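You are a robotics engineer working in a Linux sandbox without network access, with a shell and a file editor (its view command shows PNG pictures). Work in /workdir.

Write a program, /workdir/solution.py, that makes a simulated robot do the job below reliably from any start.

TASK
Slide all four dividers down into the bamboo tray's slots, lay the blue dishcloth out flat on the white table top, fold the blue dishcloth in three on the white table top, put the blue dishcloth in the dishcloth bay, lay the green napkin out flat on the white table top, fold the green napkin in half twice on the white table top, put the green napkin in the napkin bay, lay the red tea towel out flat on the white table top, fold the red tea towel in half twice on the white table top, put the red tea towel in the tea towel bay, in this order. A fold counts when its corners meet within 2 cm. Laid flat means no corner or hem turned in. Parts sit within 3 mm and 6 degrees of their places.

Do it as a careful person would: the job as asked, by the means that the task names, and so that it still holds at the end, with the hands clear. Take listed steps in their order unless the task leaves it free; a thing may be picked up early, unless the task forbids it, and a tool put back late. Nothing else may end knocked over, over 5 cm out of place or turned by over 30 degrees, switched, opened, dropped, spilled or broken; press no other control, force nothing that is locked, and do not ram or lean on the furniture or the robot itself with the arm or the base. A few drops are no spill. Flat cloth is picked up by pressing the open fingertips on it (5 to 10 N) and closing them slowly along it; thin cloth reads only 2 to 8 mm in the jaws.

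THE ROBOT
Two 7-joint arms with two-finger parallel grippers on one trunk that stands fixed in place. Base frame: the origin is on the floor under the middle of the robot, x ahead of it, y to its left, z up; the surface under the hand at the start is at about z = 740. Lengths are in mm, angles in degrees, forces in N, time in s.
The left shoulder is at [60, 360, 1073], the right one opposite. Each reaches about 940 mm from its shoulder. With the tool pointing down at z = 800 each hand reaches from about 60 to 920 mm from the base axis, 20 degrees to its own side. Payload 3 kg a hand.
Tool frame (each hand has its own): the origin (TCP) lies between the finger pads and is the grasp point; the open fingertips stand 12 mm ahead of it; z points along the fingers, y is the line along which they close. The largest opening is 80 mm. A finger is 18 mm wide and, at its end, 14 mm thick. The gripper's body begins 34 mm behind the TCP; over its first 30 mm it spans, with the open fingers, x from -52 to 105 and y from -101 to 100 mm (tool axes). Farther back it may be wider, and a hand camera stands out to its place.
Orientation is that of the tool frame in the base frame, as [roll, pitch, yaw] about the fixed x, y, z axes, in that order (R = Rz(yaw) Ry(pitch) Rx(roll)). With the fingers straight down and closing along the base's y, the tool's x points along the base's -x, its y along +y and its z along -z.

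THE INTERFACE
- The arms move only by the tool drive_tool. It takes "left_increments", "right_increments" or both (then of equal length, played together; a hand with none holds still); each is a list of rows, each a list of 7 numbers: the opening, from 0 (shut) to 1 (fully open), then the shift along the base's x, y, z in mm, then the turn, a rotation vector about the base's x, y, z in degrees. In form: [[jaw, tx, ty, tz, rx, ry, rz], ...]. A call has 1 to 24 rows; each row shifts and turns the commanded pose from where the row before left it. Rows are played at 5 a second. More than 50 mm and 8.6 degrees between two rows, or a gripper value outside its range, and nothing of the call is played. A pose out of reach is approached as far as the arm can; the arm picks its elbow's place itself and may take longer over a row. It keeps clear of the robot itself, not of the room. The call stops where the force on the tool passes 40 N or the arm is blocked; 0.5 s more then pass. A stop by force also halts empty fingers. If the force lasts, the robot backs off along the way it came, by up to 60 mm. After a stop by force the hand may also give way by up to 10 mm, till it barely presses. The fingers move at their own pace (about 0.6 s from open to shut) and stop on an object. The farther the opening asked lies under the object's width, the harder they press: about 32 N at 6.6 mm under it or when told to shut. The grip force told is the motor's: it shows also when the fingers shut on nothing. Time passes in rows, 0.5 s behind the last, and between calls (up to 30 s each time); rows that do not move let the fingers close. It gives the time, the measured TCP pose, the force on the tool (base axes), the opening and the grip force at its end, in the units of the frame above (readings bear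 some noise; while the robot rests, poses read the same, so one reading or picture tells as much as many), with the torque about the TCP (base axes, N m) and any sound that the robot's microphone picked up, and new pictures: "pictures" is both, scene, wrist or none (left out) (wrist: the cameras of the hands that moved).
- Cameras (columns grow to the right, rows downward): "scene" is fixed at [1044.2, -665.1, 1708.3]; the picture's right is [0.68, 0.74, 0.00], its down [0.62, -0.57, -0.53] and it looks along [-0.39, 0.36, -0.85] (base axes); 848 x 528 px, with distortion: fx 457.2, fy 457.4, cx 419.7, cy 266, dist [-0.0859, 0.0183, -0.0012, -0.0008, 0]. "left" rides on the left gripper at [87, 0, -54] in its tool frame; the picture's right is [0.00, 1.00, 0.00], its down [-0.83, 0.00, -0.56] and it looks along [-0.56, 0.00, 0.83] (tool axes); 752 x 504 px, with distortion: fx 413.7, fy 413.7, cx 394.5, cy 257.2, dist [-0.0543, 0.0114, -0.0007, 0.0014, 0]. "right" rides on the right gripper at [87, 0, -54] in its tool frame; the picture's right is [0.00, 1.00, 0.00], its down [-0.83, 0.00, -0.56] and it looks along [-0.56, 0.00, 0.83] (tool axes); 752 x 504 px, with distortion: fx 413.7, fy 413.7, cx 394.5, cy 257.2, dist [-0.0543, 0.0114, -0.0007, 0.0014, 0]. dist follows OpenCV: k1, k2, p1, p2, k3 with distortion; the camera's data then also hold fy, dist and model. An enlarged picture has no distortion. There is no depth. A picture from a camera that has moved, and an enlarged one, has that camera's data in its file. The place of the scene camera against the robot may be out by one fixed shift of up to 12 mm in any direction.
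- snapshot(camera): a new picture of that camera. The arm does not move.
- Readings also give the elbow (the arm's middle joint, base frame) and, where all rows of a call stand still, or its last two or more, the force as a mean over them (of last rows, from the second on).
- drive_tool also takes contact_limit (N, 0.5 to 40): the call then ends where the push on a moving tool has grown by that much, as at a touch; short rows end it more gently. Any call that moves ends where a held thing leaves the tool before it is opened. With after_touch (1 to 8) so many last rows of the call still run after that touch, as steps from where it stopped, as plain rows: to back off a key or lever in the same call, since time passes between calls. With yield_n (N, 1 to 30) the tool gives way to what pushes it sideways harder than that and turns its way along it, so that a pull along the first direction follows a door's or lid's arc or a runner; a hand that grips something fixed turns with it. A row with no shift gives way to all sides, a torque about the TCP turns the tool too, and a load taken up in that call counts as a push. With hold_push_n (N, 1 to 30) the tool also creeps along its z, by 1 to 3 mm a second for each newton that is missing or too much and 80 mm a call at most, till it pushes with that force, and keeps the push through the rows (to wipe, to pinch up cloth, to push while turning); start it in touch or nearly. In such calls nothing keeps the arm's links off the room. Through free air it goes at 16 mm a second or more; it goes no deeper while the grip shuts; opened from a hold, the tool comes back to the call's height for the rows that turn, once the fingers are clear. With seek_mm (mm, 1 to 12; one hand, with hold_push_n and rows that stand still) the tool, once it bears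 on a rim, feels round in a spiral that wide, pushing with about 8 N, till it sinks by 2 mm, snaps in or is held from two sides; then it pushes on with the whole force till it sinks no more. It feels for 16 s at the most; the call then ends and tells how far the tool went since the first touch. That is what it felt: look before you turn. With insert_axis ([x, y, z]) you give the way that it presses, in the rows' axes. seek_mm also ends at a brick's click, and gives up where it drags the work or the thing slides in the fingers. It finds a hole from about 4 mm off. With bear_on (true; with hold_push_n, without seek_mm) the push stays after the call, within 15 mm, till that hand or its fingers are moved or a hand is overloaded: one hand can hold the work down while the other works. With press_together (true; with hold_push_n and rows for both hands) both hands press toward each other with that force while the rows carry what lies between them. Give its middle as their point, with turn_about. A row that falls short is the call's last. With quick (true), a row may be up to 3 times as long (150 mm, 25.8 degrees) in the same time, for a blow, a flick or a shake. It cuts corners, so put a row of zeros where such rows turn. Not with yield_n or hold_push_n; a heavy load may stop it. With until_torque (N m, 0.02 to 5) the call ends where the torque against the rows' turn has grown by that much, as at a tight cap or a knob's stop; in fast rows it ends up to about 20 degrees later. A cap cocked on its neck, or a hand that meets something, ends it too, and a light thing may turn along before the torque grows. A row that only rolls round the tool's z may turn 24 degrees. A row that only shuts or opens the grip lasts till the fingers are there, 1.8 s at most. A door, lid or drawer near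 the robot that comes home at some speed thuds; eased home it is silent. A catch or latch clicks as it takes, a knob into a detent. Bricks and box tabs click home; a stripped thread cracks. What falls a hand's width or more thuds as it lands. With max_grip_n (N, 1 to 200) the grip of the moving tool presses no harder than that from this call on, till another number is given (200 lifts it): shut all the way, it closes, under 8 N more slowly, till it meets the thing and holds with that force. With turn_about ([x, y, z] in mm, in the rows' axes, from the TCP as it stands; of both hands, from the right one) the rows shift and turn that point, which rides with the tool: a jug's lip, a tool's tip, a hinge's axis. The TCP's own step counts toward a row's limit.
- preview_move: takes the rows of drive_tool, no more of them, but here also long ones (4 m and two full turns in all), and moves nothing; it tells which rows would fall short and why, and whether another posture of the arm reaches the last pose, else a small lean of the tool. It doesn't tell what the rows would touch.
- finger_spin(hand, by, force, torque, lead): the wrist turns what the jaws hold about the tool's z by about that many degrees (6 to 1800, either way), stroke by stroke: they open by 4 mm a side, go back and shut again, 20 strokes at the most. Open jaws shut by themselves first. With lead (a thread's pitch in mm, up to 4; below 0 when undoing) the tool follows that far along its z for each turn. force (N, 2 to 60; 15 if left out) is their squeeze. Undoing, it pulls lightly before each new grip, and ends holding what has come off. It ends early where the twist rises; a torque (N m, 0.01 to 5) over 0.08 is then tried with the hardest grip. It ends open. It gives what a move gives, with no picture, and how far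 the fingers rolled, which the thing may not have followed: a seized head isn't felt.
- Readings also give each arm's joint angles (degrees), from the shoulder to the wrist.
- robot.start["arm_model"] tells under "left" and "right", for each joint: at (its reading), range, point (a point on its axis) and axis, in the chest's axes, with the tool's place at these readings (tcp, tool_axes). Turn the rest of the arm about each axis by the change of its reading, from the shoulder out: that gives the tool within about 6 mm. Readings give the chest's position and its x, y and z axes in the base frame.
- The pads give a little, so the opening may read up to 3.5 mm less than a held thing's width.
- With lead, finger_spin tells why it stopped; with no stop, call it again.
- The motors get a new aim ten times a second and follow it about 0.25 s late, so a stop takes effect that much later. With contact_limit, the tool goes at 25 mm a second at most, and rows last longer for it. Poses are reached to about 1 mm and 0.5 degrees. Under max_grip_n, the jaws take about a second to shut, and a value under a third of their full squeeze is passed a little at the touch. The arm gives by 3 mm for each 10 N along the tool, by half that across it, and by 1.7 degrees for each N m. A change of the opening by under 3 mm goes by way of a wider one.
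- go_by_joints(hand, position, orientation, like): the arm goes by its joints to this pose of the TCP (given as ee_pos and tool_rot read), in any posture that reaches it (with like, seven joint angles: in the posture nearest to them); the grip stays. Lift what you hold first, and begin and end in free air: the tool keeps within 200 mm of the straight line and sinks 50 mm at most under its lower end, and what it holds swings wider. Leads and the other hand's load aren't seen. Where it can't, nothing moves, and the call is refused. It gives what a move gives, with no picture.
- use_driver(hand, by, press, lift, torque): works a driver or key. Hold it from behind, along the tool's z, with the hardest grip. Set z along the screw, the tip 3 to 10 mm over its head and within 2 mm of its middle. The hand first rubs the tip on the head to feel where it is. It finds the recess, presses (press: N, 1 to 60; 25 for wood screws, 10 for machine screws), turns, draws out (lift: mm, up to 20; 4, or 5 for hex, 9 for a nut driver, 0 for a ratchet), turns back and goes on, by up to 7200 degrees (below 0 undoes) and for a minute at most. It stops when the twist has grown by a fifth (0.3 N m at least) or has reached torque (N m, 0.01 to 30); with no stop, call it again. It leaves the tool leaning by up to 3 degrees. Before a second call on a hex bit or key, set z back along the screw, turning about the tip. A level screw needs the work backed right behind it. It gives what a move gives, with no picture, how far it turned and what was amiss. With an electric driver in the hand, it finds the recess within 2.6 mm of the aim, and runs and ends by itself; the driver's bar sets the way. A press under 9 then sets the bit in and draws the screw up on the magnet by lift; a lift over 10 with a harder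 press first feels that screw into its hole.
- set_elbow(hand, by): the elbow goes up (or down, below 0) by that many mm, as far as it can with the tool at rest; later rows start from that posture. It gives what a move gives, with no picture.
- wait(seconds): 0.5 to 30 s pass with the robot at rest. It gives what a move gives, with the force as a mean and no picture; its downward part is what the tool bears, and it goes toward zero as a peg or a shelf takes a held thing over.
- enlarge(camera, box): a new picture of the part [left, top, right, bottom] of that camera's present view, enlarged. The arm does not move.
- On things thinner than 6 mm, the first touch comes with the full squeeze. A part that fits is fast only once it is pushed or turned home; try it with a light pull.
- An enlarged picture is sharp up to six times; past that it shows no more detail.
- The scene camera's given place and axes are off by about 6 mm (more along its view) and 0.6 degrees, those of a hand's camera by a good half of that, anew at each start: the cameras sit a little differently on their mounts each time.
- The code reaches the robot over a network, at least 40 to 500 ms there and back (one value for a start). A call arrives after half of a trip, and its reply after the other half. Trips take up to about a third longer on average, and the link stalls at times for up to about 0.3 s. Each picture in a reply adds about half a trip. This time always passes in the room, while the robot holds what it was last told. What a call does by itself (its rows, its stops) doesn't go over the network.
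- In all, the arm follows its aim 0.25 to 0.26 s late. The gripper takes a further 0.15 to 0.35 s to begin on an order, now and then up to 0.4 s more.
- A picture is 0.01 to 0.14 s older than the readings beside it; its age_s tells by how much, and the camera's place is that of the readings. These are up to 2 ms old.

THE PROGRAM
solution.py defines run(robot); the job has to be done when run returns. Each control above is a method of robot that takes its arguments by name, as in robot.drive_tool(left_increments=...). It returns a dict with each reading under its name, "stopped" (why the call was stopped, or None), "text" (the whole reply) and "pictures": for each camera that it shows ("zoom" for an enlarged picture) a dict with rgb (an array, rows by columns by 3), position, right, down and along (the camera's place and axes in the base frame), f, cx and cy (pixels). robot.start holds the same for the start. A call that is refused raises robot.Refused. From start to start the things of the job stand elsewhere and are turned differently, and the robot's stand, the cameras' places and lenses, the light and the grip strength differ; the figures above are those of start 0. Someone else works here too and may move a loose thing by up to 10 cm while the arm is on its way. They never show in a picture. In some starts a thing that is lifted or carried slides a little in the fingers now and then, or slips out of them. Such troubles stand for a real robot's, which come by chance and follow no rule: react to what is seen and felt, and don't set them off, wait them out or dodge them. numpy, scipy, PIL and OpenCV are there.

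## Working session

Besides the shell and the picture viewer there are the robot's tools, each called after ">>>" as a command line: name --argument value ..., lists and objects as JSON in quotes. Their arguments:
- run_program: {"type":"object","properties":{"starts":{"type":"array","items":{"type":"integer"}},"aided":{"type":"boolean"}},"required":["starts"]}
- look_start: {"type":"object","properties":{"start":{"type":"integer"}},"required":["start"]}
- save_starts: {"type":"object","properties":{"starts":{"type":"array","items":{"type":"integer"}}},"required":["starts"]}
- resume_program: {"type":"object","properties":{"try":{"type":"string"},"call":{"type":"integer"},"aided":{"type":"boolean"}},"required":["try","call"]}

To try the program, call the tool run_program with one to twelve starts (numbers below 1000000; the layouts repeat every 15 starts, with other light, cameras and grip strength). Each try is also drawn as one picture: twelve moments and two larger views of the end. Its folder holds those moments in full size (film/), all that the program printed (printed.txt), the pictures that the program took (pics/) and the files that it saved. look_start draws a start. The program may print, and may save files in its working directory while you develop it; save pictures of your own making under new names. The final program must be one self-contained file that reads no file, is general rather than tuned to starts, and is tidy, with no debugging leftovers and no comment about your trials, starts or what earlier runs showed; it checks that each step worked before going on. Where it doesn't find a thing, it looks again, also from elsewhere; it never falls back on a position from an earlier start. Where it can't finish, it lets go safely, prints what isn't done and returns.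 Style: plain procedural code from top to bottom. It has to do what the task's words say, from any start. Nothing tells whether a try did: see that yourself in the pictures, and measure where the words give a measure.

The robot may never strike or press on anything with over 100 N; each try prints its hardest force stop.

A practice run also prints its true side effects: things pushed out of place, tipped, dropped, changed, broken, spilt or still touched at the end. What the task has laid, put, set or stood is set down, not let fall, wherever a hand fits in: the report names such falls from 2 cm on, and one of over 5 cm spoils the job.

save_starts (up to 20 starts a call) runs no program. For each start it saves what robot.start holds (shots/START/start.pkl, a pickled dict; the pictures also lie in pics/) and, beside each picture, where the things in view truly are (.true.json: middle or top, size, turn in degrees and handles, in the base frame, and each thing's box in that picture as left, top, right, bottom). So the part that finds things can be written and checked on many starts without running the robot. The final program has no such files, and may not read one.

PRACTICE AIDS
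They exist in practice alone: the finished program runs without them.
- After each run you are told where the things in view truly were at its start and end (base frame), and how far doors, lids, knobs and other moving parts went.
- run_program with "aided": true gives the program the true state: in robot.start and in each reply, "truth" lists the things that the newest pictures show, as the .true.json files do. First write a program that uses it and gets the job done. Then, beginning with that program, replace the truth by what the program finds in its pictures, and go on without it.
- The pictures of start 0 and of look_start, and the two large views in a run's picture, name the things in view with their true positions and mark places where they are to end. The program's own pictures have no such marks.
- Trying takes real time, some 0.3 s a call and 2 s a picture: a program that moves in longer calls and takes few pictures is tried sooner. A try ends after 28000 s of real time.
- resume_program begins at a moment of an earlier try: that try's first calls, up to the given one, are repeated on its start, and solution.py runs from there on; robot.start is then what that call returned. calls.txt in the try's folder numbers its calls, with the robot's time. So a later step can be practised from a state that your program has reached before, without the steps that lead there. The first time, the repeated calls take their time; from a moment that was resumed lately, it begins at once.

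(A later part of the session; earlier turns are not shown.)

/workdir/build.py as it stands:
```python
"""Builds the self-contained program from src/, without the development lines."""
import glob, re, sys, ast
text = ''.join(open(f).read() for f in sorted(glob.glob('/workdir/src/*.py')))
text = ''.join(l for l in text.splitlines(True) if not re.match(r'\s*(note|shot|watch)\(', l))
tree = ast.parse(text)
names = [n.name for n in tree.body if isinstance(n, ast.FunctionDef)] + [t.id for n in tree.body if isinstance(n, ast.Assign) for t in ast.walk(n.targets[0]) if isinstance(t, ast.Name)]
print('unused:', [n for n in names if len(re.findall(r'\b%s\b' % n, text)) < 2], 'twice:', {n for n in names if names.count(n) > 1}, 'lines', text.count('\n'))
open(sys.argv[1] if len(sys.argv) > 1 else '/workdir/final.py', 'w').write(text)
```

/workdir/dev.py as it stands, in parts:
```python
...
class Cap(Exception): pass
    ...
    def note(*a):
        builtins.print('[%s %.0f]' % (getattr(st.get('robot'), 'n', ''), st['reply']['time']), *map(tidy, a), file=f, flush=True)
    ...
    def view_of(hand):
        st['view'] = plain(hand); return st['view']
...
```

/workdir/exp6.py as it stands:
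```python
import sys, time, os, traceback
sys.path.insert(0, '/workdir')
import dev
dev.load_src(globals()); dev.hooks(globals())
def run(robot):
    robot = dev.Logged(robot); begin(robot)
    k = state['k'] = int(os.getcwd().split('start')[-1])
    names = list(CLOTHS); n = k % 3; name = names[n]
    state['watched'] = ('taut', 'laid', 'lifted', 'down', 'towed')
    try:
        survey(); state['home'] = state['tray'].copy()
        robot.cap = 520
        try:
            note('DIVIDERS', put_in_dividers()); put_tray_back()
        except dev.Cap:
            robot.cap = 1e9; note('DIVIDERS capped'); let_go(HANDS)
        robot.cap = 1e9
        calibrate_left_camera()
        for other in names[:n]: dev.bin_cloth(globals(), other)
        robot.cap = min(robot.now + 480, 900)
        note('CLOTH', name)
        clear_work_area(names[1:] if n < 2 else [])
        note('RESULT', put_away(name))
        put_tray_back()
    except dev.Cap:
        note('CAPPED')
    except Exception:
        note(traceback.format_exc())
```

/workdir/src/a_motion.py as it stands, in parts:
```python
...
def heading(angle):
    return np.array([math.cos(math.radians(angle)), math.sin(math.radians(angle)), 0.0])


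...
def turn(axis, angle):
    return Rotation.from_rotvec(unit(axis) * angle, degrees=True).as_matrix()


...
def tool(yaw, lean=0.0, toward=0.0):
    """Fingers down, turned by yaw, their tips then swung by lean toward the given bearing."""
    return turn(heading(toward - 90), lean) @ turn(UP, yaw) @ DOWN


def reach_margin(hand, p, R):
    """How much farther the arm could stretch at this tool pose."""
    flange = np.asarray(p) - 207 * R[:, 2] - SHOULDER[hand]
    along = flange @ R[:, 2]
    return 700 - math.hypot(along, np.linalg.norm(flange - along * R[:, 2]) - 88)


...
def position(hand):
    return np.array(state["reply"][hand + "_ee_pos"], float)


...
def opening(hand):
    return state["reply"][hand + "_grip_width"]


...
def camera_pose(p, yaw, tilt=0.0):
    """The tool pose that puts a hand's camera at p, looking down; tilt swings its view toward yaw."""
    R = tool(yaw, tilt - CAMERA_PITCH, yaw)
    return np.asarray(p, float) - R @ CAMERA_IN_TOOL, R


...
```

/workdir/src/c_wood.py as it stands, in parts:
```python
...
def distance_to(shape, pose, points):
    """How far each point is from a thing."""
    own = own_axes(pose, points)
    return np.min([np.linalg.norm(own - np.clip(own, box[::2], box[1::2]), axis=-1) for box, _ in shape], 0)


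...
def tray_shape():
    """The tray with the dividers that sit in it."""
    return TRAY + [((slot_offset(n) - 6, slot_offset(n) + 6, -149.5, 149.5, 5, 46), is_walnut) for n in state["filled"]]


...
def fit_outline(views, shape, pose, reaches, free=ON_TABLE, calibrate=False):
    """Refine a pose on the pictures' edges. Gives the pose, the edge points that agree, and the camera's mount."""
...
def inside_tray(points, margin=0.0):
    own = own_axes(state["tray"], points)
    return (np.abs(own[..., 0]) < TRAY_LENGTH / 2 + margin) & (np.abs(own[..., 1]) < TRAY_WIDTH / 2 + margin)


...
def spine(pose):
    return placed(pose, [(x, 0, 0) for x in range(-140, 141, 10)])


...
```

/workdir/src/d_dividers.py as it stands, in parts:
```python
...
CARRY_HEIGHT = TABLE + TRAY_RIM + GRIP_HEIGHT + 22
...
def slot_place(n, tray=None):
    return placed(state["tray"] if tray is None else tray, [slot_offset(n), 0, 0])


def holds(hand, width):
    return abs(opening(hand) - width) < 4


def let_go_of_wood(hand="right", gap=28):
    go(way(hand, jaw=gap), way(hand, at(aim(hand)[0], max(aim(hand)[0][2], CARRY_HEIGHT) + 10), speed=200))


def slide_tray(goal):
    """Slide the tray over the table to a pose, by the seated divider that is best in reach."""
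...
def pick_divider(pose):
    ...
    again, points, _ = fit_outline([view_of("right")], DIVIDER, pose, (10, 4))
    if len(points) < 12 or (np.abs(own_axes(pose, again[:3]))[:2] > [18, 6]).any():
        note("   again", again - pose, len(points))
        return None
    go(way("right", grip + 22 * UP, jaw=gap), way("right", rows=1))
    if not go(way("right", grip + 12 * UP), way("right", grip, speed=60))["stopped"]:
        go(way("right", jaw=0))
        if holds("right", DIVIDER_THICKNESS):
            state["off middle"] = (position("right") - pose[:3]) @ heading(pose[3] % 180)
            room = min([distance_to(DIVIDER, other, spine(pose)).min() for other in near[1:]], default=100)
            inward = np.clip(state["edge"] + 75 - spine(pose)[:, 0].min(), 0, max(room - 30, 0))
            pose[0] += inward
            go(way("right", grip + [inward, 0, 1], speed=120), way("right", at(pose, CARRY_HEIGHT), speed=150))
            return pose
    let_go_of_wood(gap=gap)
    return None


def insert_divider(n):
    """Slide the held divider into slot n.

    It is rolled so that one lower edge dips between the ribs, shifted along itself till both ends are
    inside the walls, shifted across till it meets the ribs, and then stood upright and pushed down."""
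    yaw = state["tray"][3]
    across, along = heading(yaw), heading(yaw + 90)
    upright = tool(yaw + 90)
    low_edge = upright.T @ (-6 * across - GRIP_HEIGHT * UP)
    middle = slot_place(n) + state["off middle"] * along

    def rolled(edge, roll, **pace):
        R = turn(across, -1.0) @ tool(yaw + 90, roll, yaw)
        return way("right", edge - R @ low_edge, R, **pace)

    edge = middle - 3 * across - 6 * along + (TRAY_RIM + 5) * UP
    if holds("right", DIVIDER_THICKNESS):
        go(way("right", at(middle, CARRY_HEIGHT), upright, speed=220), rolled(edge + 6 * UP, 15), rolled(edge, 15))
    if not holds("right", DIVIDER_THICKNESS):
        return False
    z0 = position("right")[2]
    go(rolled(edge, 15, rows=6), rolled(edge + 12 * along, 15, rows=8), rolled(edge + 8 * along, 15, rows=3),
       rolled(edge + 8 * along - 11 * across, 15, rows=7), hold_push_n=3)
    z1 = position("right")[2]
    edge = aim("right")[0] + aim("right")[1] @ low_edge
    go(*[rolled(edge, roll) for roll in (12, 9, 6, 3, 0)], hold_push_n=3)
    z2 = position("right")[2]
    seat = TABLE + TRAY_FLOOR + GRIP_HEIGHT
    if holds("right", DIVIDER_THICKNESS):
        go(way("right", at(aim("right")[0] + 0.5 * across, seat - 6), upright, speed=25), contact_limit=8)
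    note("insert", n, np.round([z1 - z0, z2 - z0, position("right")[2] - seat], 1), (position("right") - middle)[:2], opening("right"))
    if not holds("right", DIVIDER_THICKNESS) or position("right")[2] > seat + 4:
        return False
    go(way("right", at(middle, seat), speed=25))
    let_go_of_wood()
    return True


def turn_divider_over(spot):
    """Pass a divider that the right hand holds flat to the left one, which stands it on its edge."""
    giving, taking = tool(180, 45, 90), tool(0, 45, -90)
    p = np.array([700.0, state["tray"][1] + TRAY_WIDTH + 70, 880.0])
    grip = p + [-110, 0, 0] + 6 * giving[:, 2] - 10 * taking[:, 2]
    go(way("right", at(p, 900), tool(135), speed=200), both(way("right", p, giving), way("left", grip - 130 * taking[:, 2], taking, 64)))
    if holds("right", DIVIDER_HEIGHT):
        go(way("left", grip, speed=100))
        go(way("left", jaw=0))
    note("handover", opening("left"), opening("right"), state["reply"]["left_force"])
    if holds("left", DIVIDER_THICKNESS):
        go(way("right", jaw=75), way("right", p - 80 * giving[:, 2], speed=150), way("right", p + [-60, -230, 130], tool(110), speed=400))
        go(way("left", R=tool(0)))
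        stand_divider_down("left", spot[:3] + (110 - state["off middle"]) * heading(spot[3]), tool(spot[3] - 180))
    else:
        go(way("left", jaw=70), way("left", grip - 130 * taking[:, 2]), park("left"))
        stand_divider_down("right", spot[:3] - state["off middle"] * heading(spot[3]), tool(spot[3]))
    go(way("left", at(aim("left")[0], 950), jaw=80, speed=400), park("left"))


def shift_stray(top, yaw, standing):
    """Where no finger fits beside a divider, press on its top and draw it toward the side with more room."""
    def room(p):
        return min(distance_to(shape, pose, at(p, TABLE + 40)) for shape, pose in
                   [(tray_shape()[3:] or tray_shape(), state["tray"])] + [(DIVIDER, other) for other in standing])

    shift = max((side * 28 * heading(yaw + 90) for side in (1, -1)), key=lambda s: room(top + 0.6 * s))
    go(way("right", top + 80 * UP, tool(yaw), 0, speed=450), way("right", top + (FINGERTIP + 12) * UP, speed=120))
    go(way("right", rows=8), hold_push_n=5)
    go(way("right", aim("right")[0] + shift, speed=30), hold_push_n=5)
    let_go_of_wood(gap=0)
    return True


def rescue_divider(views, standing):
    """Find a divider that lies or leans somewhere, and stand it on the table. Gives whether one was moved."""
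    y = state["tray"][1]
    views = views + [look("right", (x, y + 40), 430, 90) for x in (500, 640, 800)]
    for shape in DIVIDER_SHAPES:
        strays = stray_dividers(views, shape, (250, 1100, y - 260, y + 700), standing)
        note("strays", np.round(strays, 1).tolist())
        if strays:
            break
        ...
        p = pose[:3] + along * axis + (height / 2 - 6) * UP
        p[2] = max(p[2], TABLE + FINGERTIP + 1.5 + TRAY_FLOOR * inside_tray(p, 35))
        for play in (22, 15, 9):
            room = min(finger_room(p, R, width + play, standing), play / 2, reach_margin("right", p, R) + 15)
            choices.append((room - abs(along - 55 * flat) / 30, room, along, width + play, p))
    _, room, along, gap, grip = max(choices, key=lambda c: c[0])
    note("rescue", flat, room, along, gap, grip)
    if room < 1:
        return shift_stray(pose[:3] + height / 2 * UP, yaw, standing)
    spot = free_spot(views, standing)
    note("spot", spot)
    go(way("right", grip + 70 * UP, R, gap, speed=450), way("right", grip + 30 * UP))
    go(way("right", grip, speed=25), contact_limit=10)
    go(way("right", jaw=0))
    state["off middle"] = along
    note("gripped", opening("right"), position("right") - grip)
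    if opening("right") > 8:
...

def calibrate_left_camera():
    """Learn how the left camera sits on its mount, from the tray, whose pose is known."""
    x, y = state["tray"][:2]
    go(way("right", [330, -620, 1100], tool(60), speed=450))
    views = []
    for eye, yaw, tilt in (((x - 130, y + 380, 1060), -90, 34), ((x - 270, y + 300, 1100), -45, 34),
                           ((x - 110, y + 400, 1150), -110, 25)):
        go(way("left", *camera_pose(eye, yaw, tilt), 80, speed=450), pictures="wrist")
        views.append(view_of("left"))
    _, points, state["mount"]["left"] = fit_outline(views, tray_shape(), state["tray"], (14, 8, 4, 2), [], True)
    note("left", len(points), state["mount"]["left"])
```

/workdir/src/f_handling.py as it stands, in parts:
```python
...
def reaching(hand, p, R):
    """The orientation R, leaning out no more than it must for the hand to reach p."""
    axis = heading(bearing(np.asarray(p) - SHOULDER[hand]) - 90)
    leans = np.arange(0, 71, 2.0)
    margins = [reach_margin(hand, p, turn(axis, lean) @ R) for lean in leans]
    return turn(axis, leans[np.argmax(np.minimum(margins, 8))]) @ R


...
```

View /workdir/tmp/m.png

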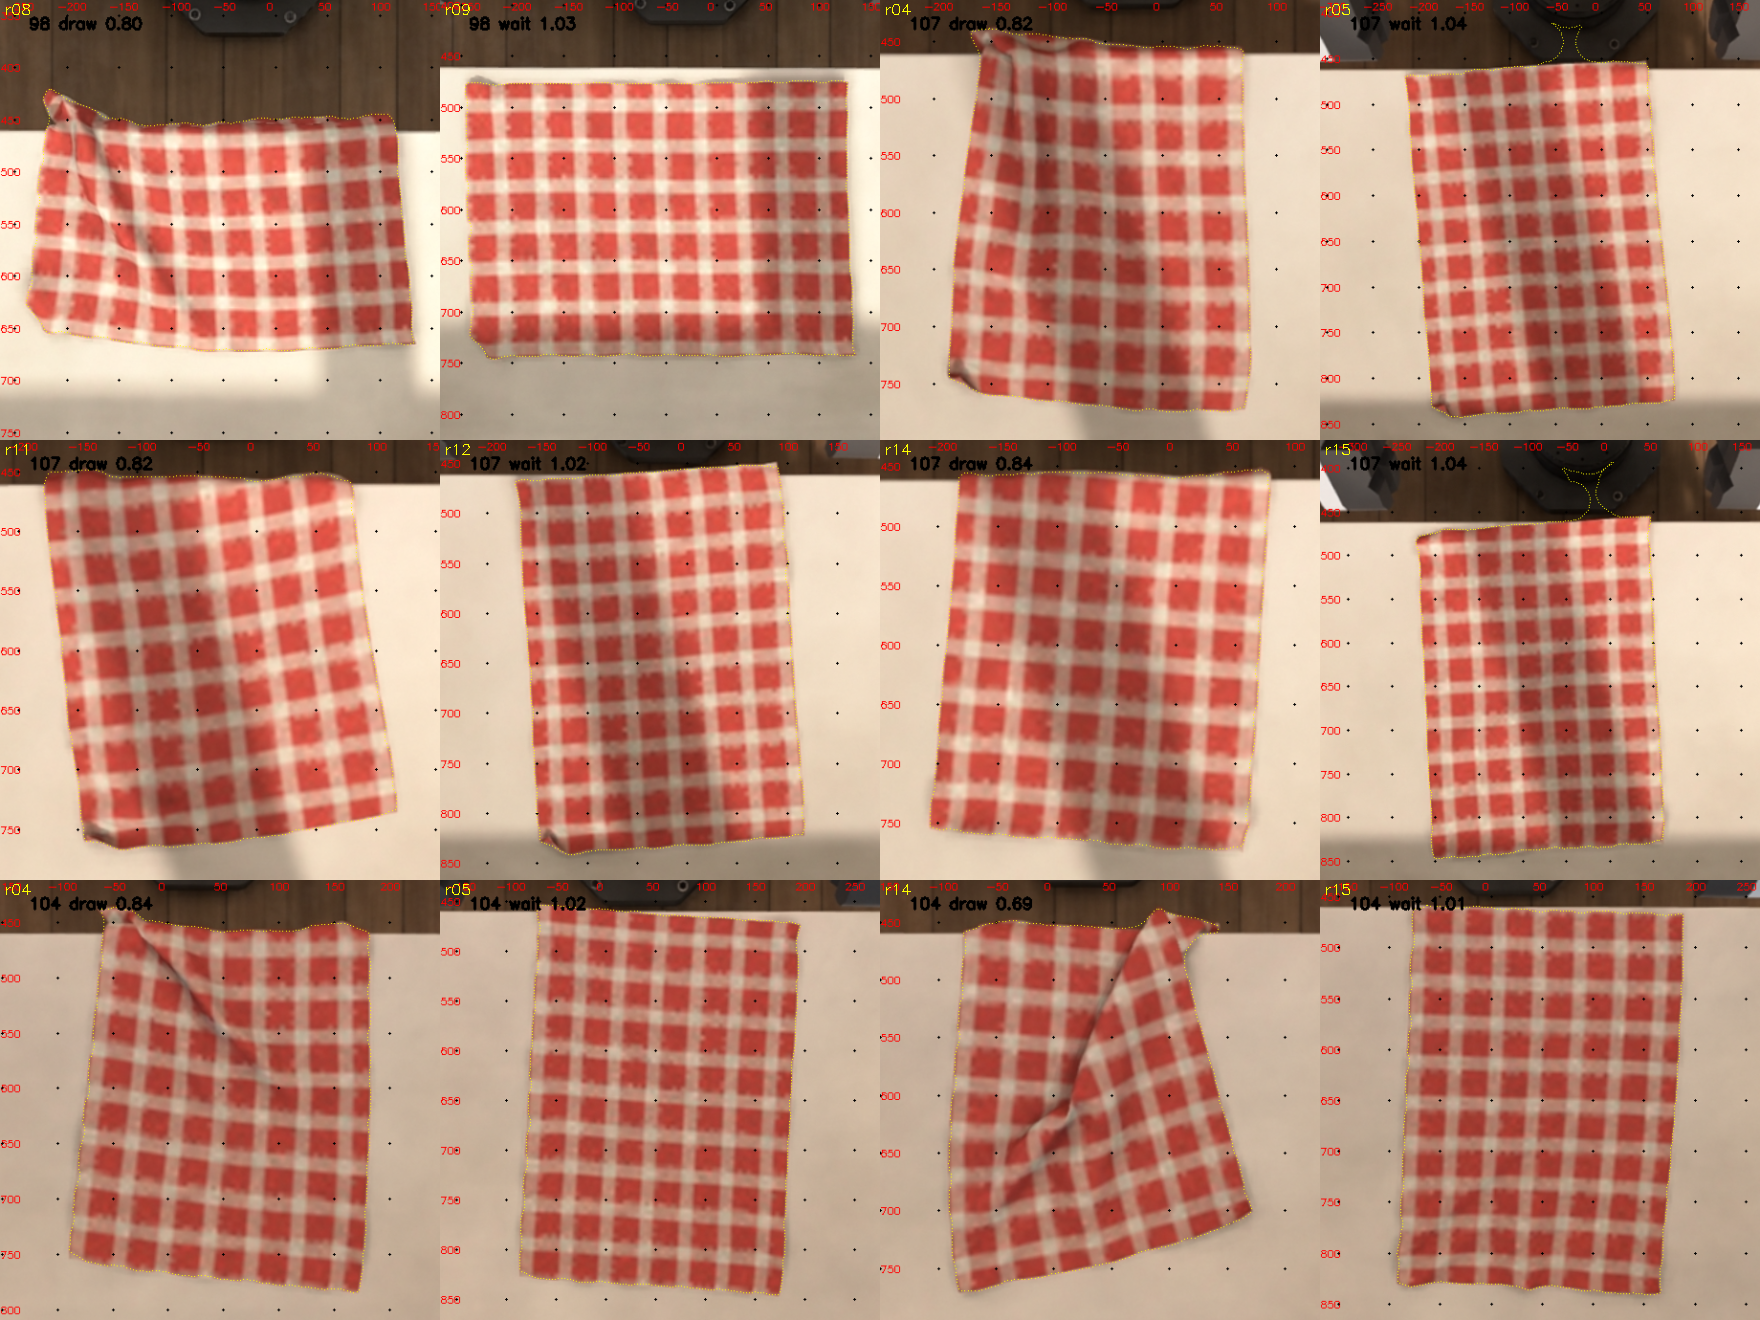

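```bash
cd /workdir && nproc; for d in runs/029_start89 runs/030_start95 runs/027_start90 runs/031_start104 runs/031_start103; do tail -1 $d/calls.log | cut -c1-50; done; cp -r src old/src_0320 && python3 - <<'E'
import re
f='src/d_dividers.py'; s=open(f).read()
old=s[s.index('def insert_divider(n):'):s.index('def turn_divider_over(spot):')]
new='''def insert_divider(n):
    """Slide the held divider into slot n.

    It is rolled and tipped so that one lower corner dips between the ribs, shifted along itself till that end meets
    the wall, levelled, shifted across till it meets the ribs, and then stood upright and pushed down."""
    yaw = state["tray"][3]
    across, along = heading(yaw), heading(yaw + 90)
    upright = tool(yaw + 90)
    low_edge = upright.T @ (-6 * across - state["grip height"] * UP)
    middle = slot_place(n) + state["off middle"] * along

    def rolled(edge, roll, tip=0.0, **pace):
        R = turn(across, -tip) @ tool(yaw + 90, roll, yaw)
        return way("right", edge - R @ low_edge, R, **pace)

    edge = middle - 3 * across + (TRAY_RIM + 1.2) * UP
    before, beyond = edge - 5.5 * along, edge + 4.5 * along
    if holds("right", DIVIDER_THICKNESS):
        go(way("right", at(middle, CARRY_HEIGHT), upright, speed=220), rolled(before + 12 * UP, 15, 2), rolled(before, 15, 2, rows=3),
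           rolled(before, 15, 2), rolled(beyond, 15, 2, rows=5), rolled(beyond - 4.5 * UP, 15, rows=3))
    if not holds("right", DIVIDER_THICKNESS):
        return False
    z0, f0 = position("right")[2], np.r_[state["reply"]["right_force"], state["reply"]["right_torque"][0] * 10]
    edge = beyond - 4.5 * UP
    go(rolled(edge, 15, rows=3), rolled(edge - 2 * along - 11 * across, 15, rows=7), hold_push_n=3)
    z1, f1 = position("right")[2], np.r_[state["reply"]["right_force"], state["reply"]["right_torque"][0] * 10]
    edge = aim("right")[0] + aim("right")[1] @ low_edge
    go(*[rolled(edge, roll) for roll in (12, 9, 6, 3, 0)], hold_push_n=3)
    z2 = position("right")[2]
    seat = TABLE + TRAY_FLOOR + state["grip height"]
    if holds("right", DIVIDER_THICKNESS):
        go(way("right", at(aim("right")[0] + 0.5 * across, seat - 6), upright, speed=25), contact_limit=8)
    note("insert", n, np.round([z1 - z0, z2 - z0, position("right")[2] - seat], 1), f0, f1, state["reply"]["right_torque"][0], opening("right"))
    if not holds("right", DIVIDER_THICKNESS) or position("right")[2] > seat + 4:
        return False
    go(way("right", at(middle, seat), speed=25))
    let_go_of_wood()
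    return True


'''
s=s.replace(old,new)
s=s.replace('''            state["off middle"] = (position("right") - pose[:3]) @ heading(pose[3] % 180)
''','''            state["off middle"] = (position("right") - pose[:3]) @ heading(pose[3] % 180)
            state["grip height"] = position("right")[2] - TABLE
''')
old=s[s.index('def shift_stray('):s.index('def rescue_divider(')]
new='''def shift_stray(pose, height, standing):
    """Press on a divider that the fingers can't take, and draw it into reach, or toward the side with more room."""
    def room(p):
        return min(distance_to(shape, place, at(p, TABLE + 40)) for shape, place in
                   [(tray_shape()[3:] or tray_shape(), state["tray"])] + [(DIVIDER, other) for other in standing])

    top, yaw = pose[:3] + height / 2 * UP, pose[3] % 180
    beyond = -reach_margin("right", top + 40 * UP, DOWN)
    if beyond < 10:
        shift, R = max((side * 28 * heading(yaw + 90) for side in (1, -1)), key=lambda s: room(top + 0.6 * s)), tool(yaw)
    elif inside_tray(top) and state["filled"] and state["tray"][0] > state["edge"] + 150:
        slide_tray(state["tray"] - [min(beyond + 30, state["tray"][0] - state["edge"] - 110), 0, 0, 0, 0, 0])
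        return True
    else:
        behind = state["tray"][1] + TRAY_WIDTH / 2 + 25 - spine(pose)[:, 1].min()
        shift = np.array([0, behind + 10, 0]) if behind > 15 and not inside_tray(top) else np.array([-beyond - 50, 0, 0])
        top = top + 40 * (shift[1] > 0) * heading(yaw)
        R = reaching("right", top + np.maximum(shift, 0) + 20 * UP, tool(180))
    go(way("right", top - 80 * R[:, 2], R, 0, speed=450), way("right", top - (FINGERTIP + 15) * R[:, 2], speed=120))
    go(way("right", rows=10), hold_push_n=5)
    go(way("right", aim("right")[0] + shift, speed=max(np.linalg.norm(shift) / 4, 30)), hold_push_n=5)
    go(way("right", aim("right")[0] - 90 * R[:, 2]))
    return True


'''
s=s.replace(old,new)
s=s.replace("return shift_stray(pose[:3] + height / 2 * UP, yaw, standing)","return shift_stray(pose, height, standing)")
old=s[s.index('def calibrate_left_camera():'):]
new='''def calibrate_left_camera():
    """Learn how the left camera sits on its mount, from the tray, whose pose is known."""
    x, y = state["tray"][0], max(state["tray"][1] + 380, -80)
    go(way("right", [330, -620, 1100], tool(60), speed=450))
    views = []
    for eye, yaw, tilt in (((x - 130, y, 1060), -90, 34), ((x - 250, y - 40, 1100), -50, 34), ((x - 110, y + 20, 1150), -110, 28)):
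        go(way("left", *camera_pose(eye, yaw, tilt), 80, speed=450), pictures="wrist")
        views.append(view_of("left"))
    _, points, mount = fit_outline(views, tray_shape(), state["tray"], (14, 8, 4, 2), [], True)
    if len(points) > 150 and np.abs(mount[:3]).max() < 11:
        state["mount"]["left"] = mount
    note("left", len(points), mount)
'''
s=s.replace(old,new)
open(f,'w').write(s)
E
grep -h "\] left \|short" runs/031_start{97,102,105,106,107,104}/notes.txt | grep -B4 "\] left " | cut -c1-120 | head -40
```

```text
2
15 real 89 sim 186.4 drive_tool rows 12 {'pictures
14 real 130 sim 196.7 drive_tool rows 6 {'pictures
93 real 710 sim 246.9 drive_tool rows 1 {'pictures
283 real 1974 sim 678.6 drive_tool rows 8 {} | l [
271 real 1924 sim 672.4 drive_tool rows 8 {'pictur
[100 201] short [ 8. 19. 46. 73.] 3
[101 203] short [15.  3. 12. 25. 39. 52. 66.] 2
[103 205] short [15. 38. 60. 83.] 3
[104 206] short [ 1.  8. 19. 30. 42. 53. 64. 76.] 2
[105 207] left 324 [-1.2  2.   6.7 -0.6  0.1  0.7]
--
[85 177] short [ 39.  82. 125.] 3
[86 178] short [ 14.  34.  55.  77.  98. 119.] 2
[88 181] short [23. 47. 71.] 3
[89 182] short [10. 21. 33. 45. 57. 69.] 2
[90 183] left 286 [-0.9 -5.   5.3 -0.3 -0.3 -0.3]
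--
[85 199] short [ 27.  58.  90. 121.] 3
[86 201] short [  8.  22.  37.  53.  68.  84. 100. 115.] 2
[88 203] short [23. 48. 72.] 3
[89 204] short [10. 21. 34. 46. 58. 70.] 2
[90 205] left 350 [-0.7  0.6  6.4 -1.   0.2  0.3]
--
[85 192] short [ 21.  52.  82. 113.] 3
[86 193] short [ 19.  34.  49.  65.  80.  95. 111.] 2
[88 195] short [23. 48. 72.] 3
[89 196] short [11. 22. 35. 47. 59. 71.] 2
[90 197] left 312 [-1.2 -5.1 -3.5 -0.6  0.1  0.5]
--
[119 261] short [ 28.  59.  90. 121.] 3
[120 262] short [  9.  23.  38.  54.  69.  85. 100. 116.] 2
[122 264] short [24. 48. 73.] 3
[123 266] short [10. 22. 34. 47. 59. 71.] 2
[124 266] left 328 [-4.5  7.3  6.7  0.1  0.5  0.4]
--
[219 549] short [280. 258. 237. 215. 194. 172. 150. 129. 107.  86.  64.  43.  21.   1.  22.] 3
[220 551] short [ 1. 10. 21.] 2
[303 783] short [18.] 3
[304 784] short [ 9. 18.] 2
[84 163] left 346 [-3.5 -3.1 -1.2 -0.6  0.1 -0.3]
```

```bash
cd /workdir; wc -l src/*.py dev.py exp6.py fake4.py build.py; cat src/a_motion.py src/b_camera.py
```

```text
   187 src/a_motion.py
   111 src/b_camera.py
   240 src/c_wood.py
   377 src/d_dividers.py
   135 src/e_outline.py
   195 src/f_handling.py
   239 src/g_flatten.py
   193 src/h_folding.py
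    35 src/i_run.py
   152 dev.py
    28 exp6.py
    54 fake4.py
     8 build.py
  1954 total
import itertools
import math

import cv2
import numpy as np
from scipy import ndimage, optimize
from scipy.spatial.transform import Rotation

# Lengths are in mm, angles in degrees, forces in N; places are in the robot's base frame.
HANDS = ("left", "right")
DOWN = np.diag([-1.0, 1.0, -1.0])
UP = np.array([0.0, 0.0, 1.0])
SHOULDER = {"left": np.array([60.0, 360.0, 1073.0]), "right": np.array([60.0, -360.0, 1073.0])}
CAMERA_IN_TOOL = np.array([87.0, 0.0, -54.0])
CAMERA_PITCH = 34.3
FINGERTIP = 12.0
TABLE = 740.0

state = {}


# ---------------------------------------------------------------- geometry

def unit(v):
    return np.asarray(v, float) / max(np.linalg.norm(v), 1e-9)


def heading(angle):
    return np.array([math.cos(math.radians(angle)), math.sin(math.radians(angle)), 0.0])


def bearing(v):
    return math.degrees(math.atan2(v[1], v[0]))


def wrap(angle, period=360.0):
    return (angle + period / 2) % period - period / 2


def turn(axis, angle):
    return Rotation.from_rotvec(unit(axis) * angle, degrees=True).as_matrix()


def at(p, z):
    return np.array([p[0], p[1], z], float)


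def tool(yaw, lean=0.0, toward=0.0):
    """Fingers down, turned by yaw, their tips then swung by lean toward the given bearing."""
    return turn(heading(toward - 90), lean) @ turn(UP, yaw) @ DOWN


def reach_margin(hand, p, R):
    """How much farther the arm could stretch at this tool pose."""
    flange = np.asarray(p) - 207 * R[:, 2] - SHOULDER[hand]
    along = flange @ R[:, 2]
    return 700 - math.hypot(along, np.linalg.norm(flange - along * R[:, 2]) - 88)


# ---------------------------------------------------------------- motion

def position(hand):
    return np.array(state["reply"][hand + "_ee_pos"], float)


def orientation(hand):
    return Rotation.from_euler("xyz", state["reply"][hand + "_tool_rot"], degrees=True).as_matrix()


def opening(hand):
    return state["reply"][hand + "_grip_width"]


def aim(hand):
    return state["aim"][hand]


def take_reply(reply):
    """Keep the newest readings, and hold the tracked aim of each hand close to where it really is."""
    state["reply"] = reply
    for hand in HANDS:
        p, R, jaw = aim(hand)
        miss = position(hand) - p
        twist = Rotation.from_matrix(orientation(hand) @ R.T).as_rotvec()
        gain = 1.0 if np.linalg.norm(miss) > 2.5 or np.linalg.norm(twist) > 0.02 else 0.3
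        state["aim"][hand] = (p + gain * miss, Rotation.from_rotvec(gain * twist).as_matrix() @ R, jaw)
    return reply


def way(hand, p=None, R=None, jaw=None, speed=240.0, rows=1):
    """A waypoint of one hand; what is left out stays as it is. jaw is the opening in mm."""
    return {hand: (p, R, jaw), "speed": speed, "rows": rows}


def both(*ways):
    """Waypoints of different hands, to be reached together."""
    joined = {key: value for w in ways for key, value in w.items()}
    return {**joined, "speed": min(w["speed"] for w in ways), "rows": max(w["rows"] for w in ways)}


def yaw_and_swing(hand, R):
    """An orientation as a turn about the vertical, within the wrist's range, followed by a swing of the fingers."""
    quaternion = Rotation.from_matrix(R @ DOWN).as_quat()
    middle = 40.0 if hand == "right" else -40.0
    yaw = middle + wrap(2 * bearing(quaternion[[3, 2]]) - middle)
    return np.r_[yaw, Rotation.from_matrix(R @ tool(yaw).T).as_rotvec(degrees=True)]


def go(*ways, pictures=None, tries=3, **options):
    """Drive through the waypoints in as few calls as possible; a plain move that falls short is taken up again."""
    hands = [h for h in HANDS if any(h in w for w in ways)]
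    quick = any(w["speed"] > 250 for w in ways)
    now = dict(state["aim"])
    steps = []
    for w in ways:
        legs, count = {}, w["rows"]
        for h in hands:
            goal = [now[h][i] if v is None else v for i, v in enumerate(w.get(h, (None,) * 3))]
            legs[h] = [np.r_[p, yaw_and_swing(h, R), jaw] for p, R, jaw in (now[h], goal)]
            change = legs[h][1] - legs[h][0]
            count = max(count, math.ceil(np.linalg.norm(change[:3]) * 5 / w["speed"] - 1e-6),
                        math.ceil(1.1 * np.linalg.norm(change[3:7]) / (8.0 * max(1.0, w["speed"] / 250))))
        for k in range(count):
            rows = {}
            for h, (first, last) in legs.items():
                v = first + (last - first) * (k + 1) / count
                R = Rotation.from_rotvec(v[4:7], degrees=True).as_matrix() @ tool(v[3])
                spin = Rotation.from_matrix(R @ now[h][1].T).as_rotvec(degrees=True)
                rows[h] = [float(np.clip(v[7] / 80, 0, 1)), *map(float, v[:3] - now[h][0]), *map(float, spin)]
                now[h] = (v[:3], R, v[7])
            steps.append((rows, dict(now)))
    for first in range(0, len(steps), 24):
        part = steps[first:first + 24]
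        arguments = {h + "_increments": [rows[h] for rows, _ in part] for h in hands}
        if pictures and first + 24 >= len(steps):
            arguments["pictures"] = pictures
        state["aim"] = {**state["aim"], **{h: part[-1][1][h] for h in hands}}
        reply = take_reply(state["robot"].drive_tool(**arguments, **options, **({"quick": True} if quick else {})))
        if reply["stopped"]:
            break
        misses = [max(np.linalg.norm(position(h) - aims[h][0]) for h in hands) for _, aims in part]
        if misses[-1] > 15 and tries > 1 and not options:
            note("short", np.round(misses), tries)
            rest = steps[first + int(np.argmin(misses)):]
            return go(*[both(*[way(h, *aims[h]) for h in hands]) for _, aims in rest], pictures=pictures, tries=tries - 1)
    return reply


def begin(robot):
    state.update(robot=robot, reply=robot.start, aim={}, filled=[], mount={h: np.zeros(6) for h in HANDS})
    for hand in HANDS:
        shut = robot.start[hand + "_finger_force"] > 5
        state["aim"][hand] = (position(hand), orientation(hand), 0.0 if shut else min(opening(hand), 80.0))


def camera_pose(p, yaw, tilt=0.0):
    """The tool pose that puts a hand's camera at p, looking down; tilt swings its view toward yaw."""
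    R = tool(yaw, tilt - CAMERA_PITCH, yaw)
    return np.asarray(p, float) - R @ CAMERA_IN_TOOL, R


def park(hand):
    side = 1 if hand == "left" else -1
    return way(hand, [420, 470 * side, 1050], tool(0), speed=450)


def unwind(hand):
    """Bring an arm whose shoulder has wound itself round back to its plain posture; the hand has to be in free air."""
    if abs(state["reply"][hand + "_joint angles"][2]) > 60:
        note("unwind", hand, state["reply"][hand + "_joint angles"])
        try:
            take_reply(state["robot"].go_by_joints(hand=hand, position=[630, 340 if hand == "left" else -340, 1010],
                                                   orientation=[180, 0, 180], like=[0, 10, 0, 115, 0, 55, 0]))
        except state["robot"].Refused:
            pass


def viewpoint(hand, target, height, yaw, tilts=(0, 12, 24, 34)):
    """A tool pose in reach from which the camera has the target in view, as steeply as can be."""
    inward = unit(at(SHOULDER[hand] - at(target, 0), 0))
    for shift in range(0, 600, 20):
        for tilt in tilts:
            eye = at(target, TABLE + height) - heading(yaw) * height * math.tan(math.radians(tilt)) * 0.85
            p, R = camera_pose(eye + shift * inward, yaw, tilt)
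            if reach_margin(hand, p, R) > 8:
                return p, R
    return p, R


# ---------------------------------------------------------------- cameras

def project(cam, points):
    """Pixel coordinates of points of the base frame."""
    d = np.asarray(points, float) - cam["position"]
    depth = np.maximum(d @ cam["along"], 1.0)
    x, y = np.clip(d @ cam["right"] / depth, -1.4, 1.4), np.clip(d @ cam["down"] / depth, -1.4, 1.4)
    if cam.get("dist") is not None:
        k1, k2, p1, p2, k3 = cam["dist"]
        r2 = x * x + y * y
        gain = 1 + r2 * (k1 + r2 * (k2 + r2 * k3))
        x, y = (x * gain + 2 * p1 * x * y + p2 * (r2 + 2 * x * x),
                y * gain + p1 * (r2 + 2 * y * y) + 2 * p2 * x * y)
    return np.stack([cam["f"] * x + cam["cx"], cam.get("fy", cam["f"]) * y + cam["cy"]], -1)


def sample(image, pixels, outside=0):
    """Values of a picture at an array of pixel coordinates."""
    pixels = np.asarray(pixels, np.float32)
    grid = pixels.reshape(-1, pixels.shape[-2], 2)
    values = cv2.remap(image, grid, None, cv2.INTER_LINEAR, borderValue=(outside,) * 3)
    return values.reshape(pixels.shape[:-1] + image.shape[2:])


def plane_grid(box, z, step=1.0):
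    """Points of a level plane; rows run along x and columns along y."""
    xs, ys = np.meshgrid(np.arange(box[0], box[1], step), np.arange(box[2], box[3], step), indexing="ij")
    return np.stack([xs, ys, np.full_like(xs, z, dtype=float)], -1)


def remounted(cam, mount):
    """The camera shifted and turned in its own axes by three lengths and three angles."""
    axes = np.column_stack([cam["right"], cam["down"], cam["along"]])
    turned = axes @ Rotation.from_rotvec(mount[3:], degrees=True).as_matrix()
    return {**cam, "position": cam["position"] + axes @ mount[:3],
            "right": turned[:, 0], "down": turned[:, 1], "along": turned[:, 2]}


def finger_mask(cam, gap):
    """The pixels of a hand's camera that its own fingers may cover."""
    c, s = math.cos(math.radians(CAMERA_PITCH)), math.sin(math.radians(CAMERA_PITCH))
    own = {**cam, "position": CAMERA_IN_TOOL, "right": np.array([0.0, 1.0, 0.0]),
           "down": np.array([-c, 0.0, -s]), "along": np.array([-s, 0.0, c])}
    mask = np.zeros(cam["rgb"].shape[:2], np.uint8)
    for side in (-1, 1):
        corners = [(x, side * (gap / 2 + y), z) for x in (-12, 12)
                   for y, z in ((-4, 14), (17, 14), (-4, -10), (18, -3), (4, -30), (38, -30))]
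        cv2.fillConvexPoly(mask, cv2.convexHull(np.int32(project(own, corners))), 1)
    return mask > 0


def make_view(cam, gap):
    """A hand's picture with the table's colour taken as white, and the pixels that can be trusted."""
    valid = ~finger_mask(cam, gap)
    rgb = cam["rgb"].astype(np.float32) + 4
    spread = np.log(rgb.max(2) / rgb.min(2))
    light = rgb.mean(2)
    pale = valid & (spread < 0.33) & (light > 0.6 * np.percentile(light[valid], 90)) & (rgb.max(2) < 250)
    white = np.median(rgb[pale], 0) if pale.sum() > 2000 else np.full(3, np.percentile(light, 90))
    colour = (rgb / white).astype(np.float32)
    logs = np.log(cv2.GaussianBlur(colour, (0, 0), 0.7))
    return {**cam, "colour": colour, "logs": logs, "valid": valid.astype(np.float32)}


def view_of(hand):
    """The newest picture of a hand's camera, ready for measuring."""
    cam = remounted(state["reply"]["pictures"][hand], state["mount"][hand])
    return make_view(cam, opening(hand))


def look(hand, target, height, yaw, *others, tilts=(0, 12, 24, 34)):
    """Bring a hand's camera over the target and take a picture; others are waypoints of the other hand."""
    go(both(way(hand, *viewpoint(hand, target, height, yaw, tilts), 80, speed=450), *others), pictures="wrist")
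    return view_of(hand)


def seen(view, points):
    return sample(view["valid"], project(view, points)) > 0.99


def hue_and_depth(logs):
    """The hue (0 is red, 45 orange, 90 yellow) and the depth of a colour, whatever the light on it."""
    red, yellow = logs[..., 0] - logs[..., 1], logs[..., 1] - logs[..., 2]
    return np.degrees(np.arctan2(yellow, red)), np.hypot(red, yellow)


def is_bamboo(logs):
    hue, depth = hue_and_depth(logs)
    return (hue > 47) & (hue < 80) & (depth > 0.3)


def is_walnut(logs, yellowest=44):
    hue, depth = hue_and_depth(logs)
    return (hue > 8) & (hue < yellowest) & (depth > 0.17)


def is_table(logs):
    return (np.ptp(logs, axis=-1) < 0.22) & (logs.mean(-1) > -1.1)


def table_map(views, box, z, step, test):
    """Per point of a level plane, the share of the pictures showing it in which it passes the test; nan if none does."""
    grid = plane_grid(box, z, step)
    votes, count = 0.0, 0.0
    for view in views:
        pixels = project(view, grid)
        shown = sample(view["valid"], pixels) > 0.99
        votes, count = votes + shown * test(sample(view["logs"], pixels)), count + shown
    return np.where(count > 0, votes / np.maximum(count, 1), np.nan)
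```

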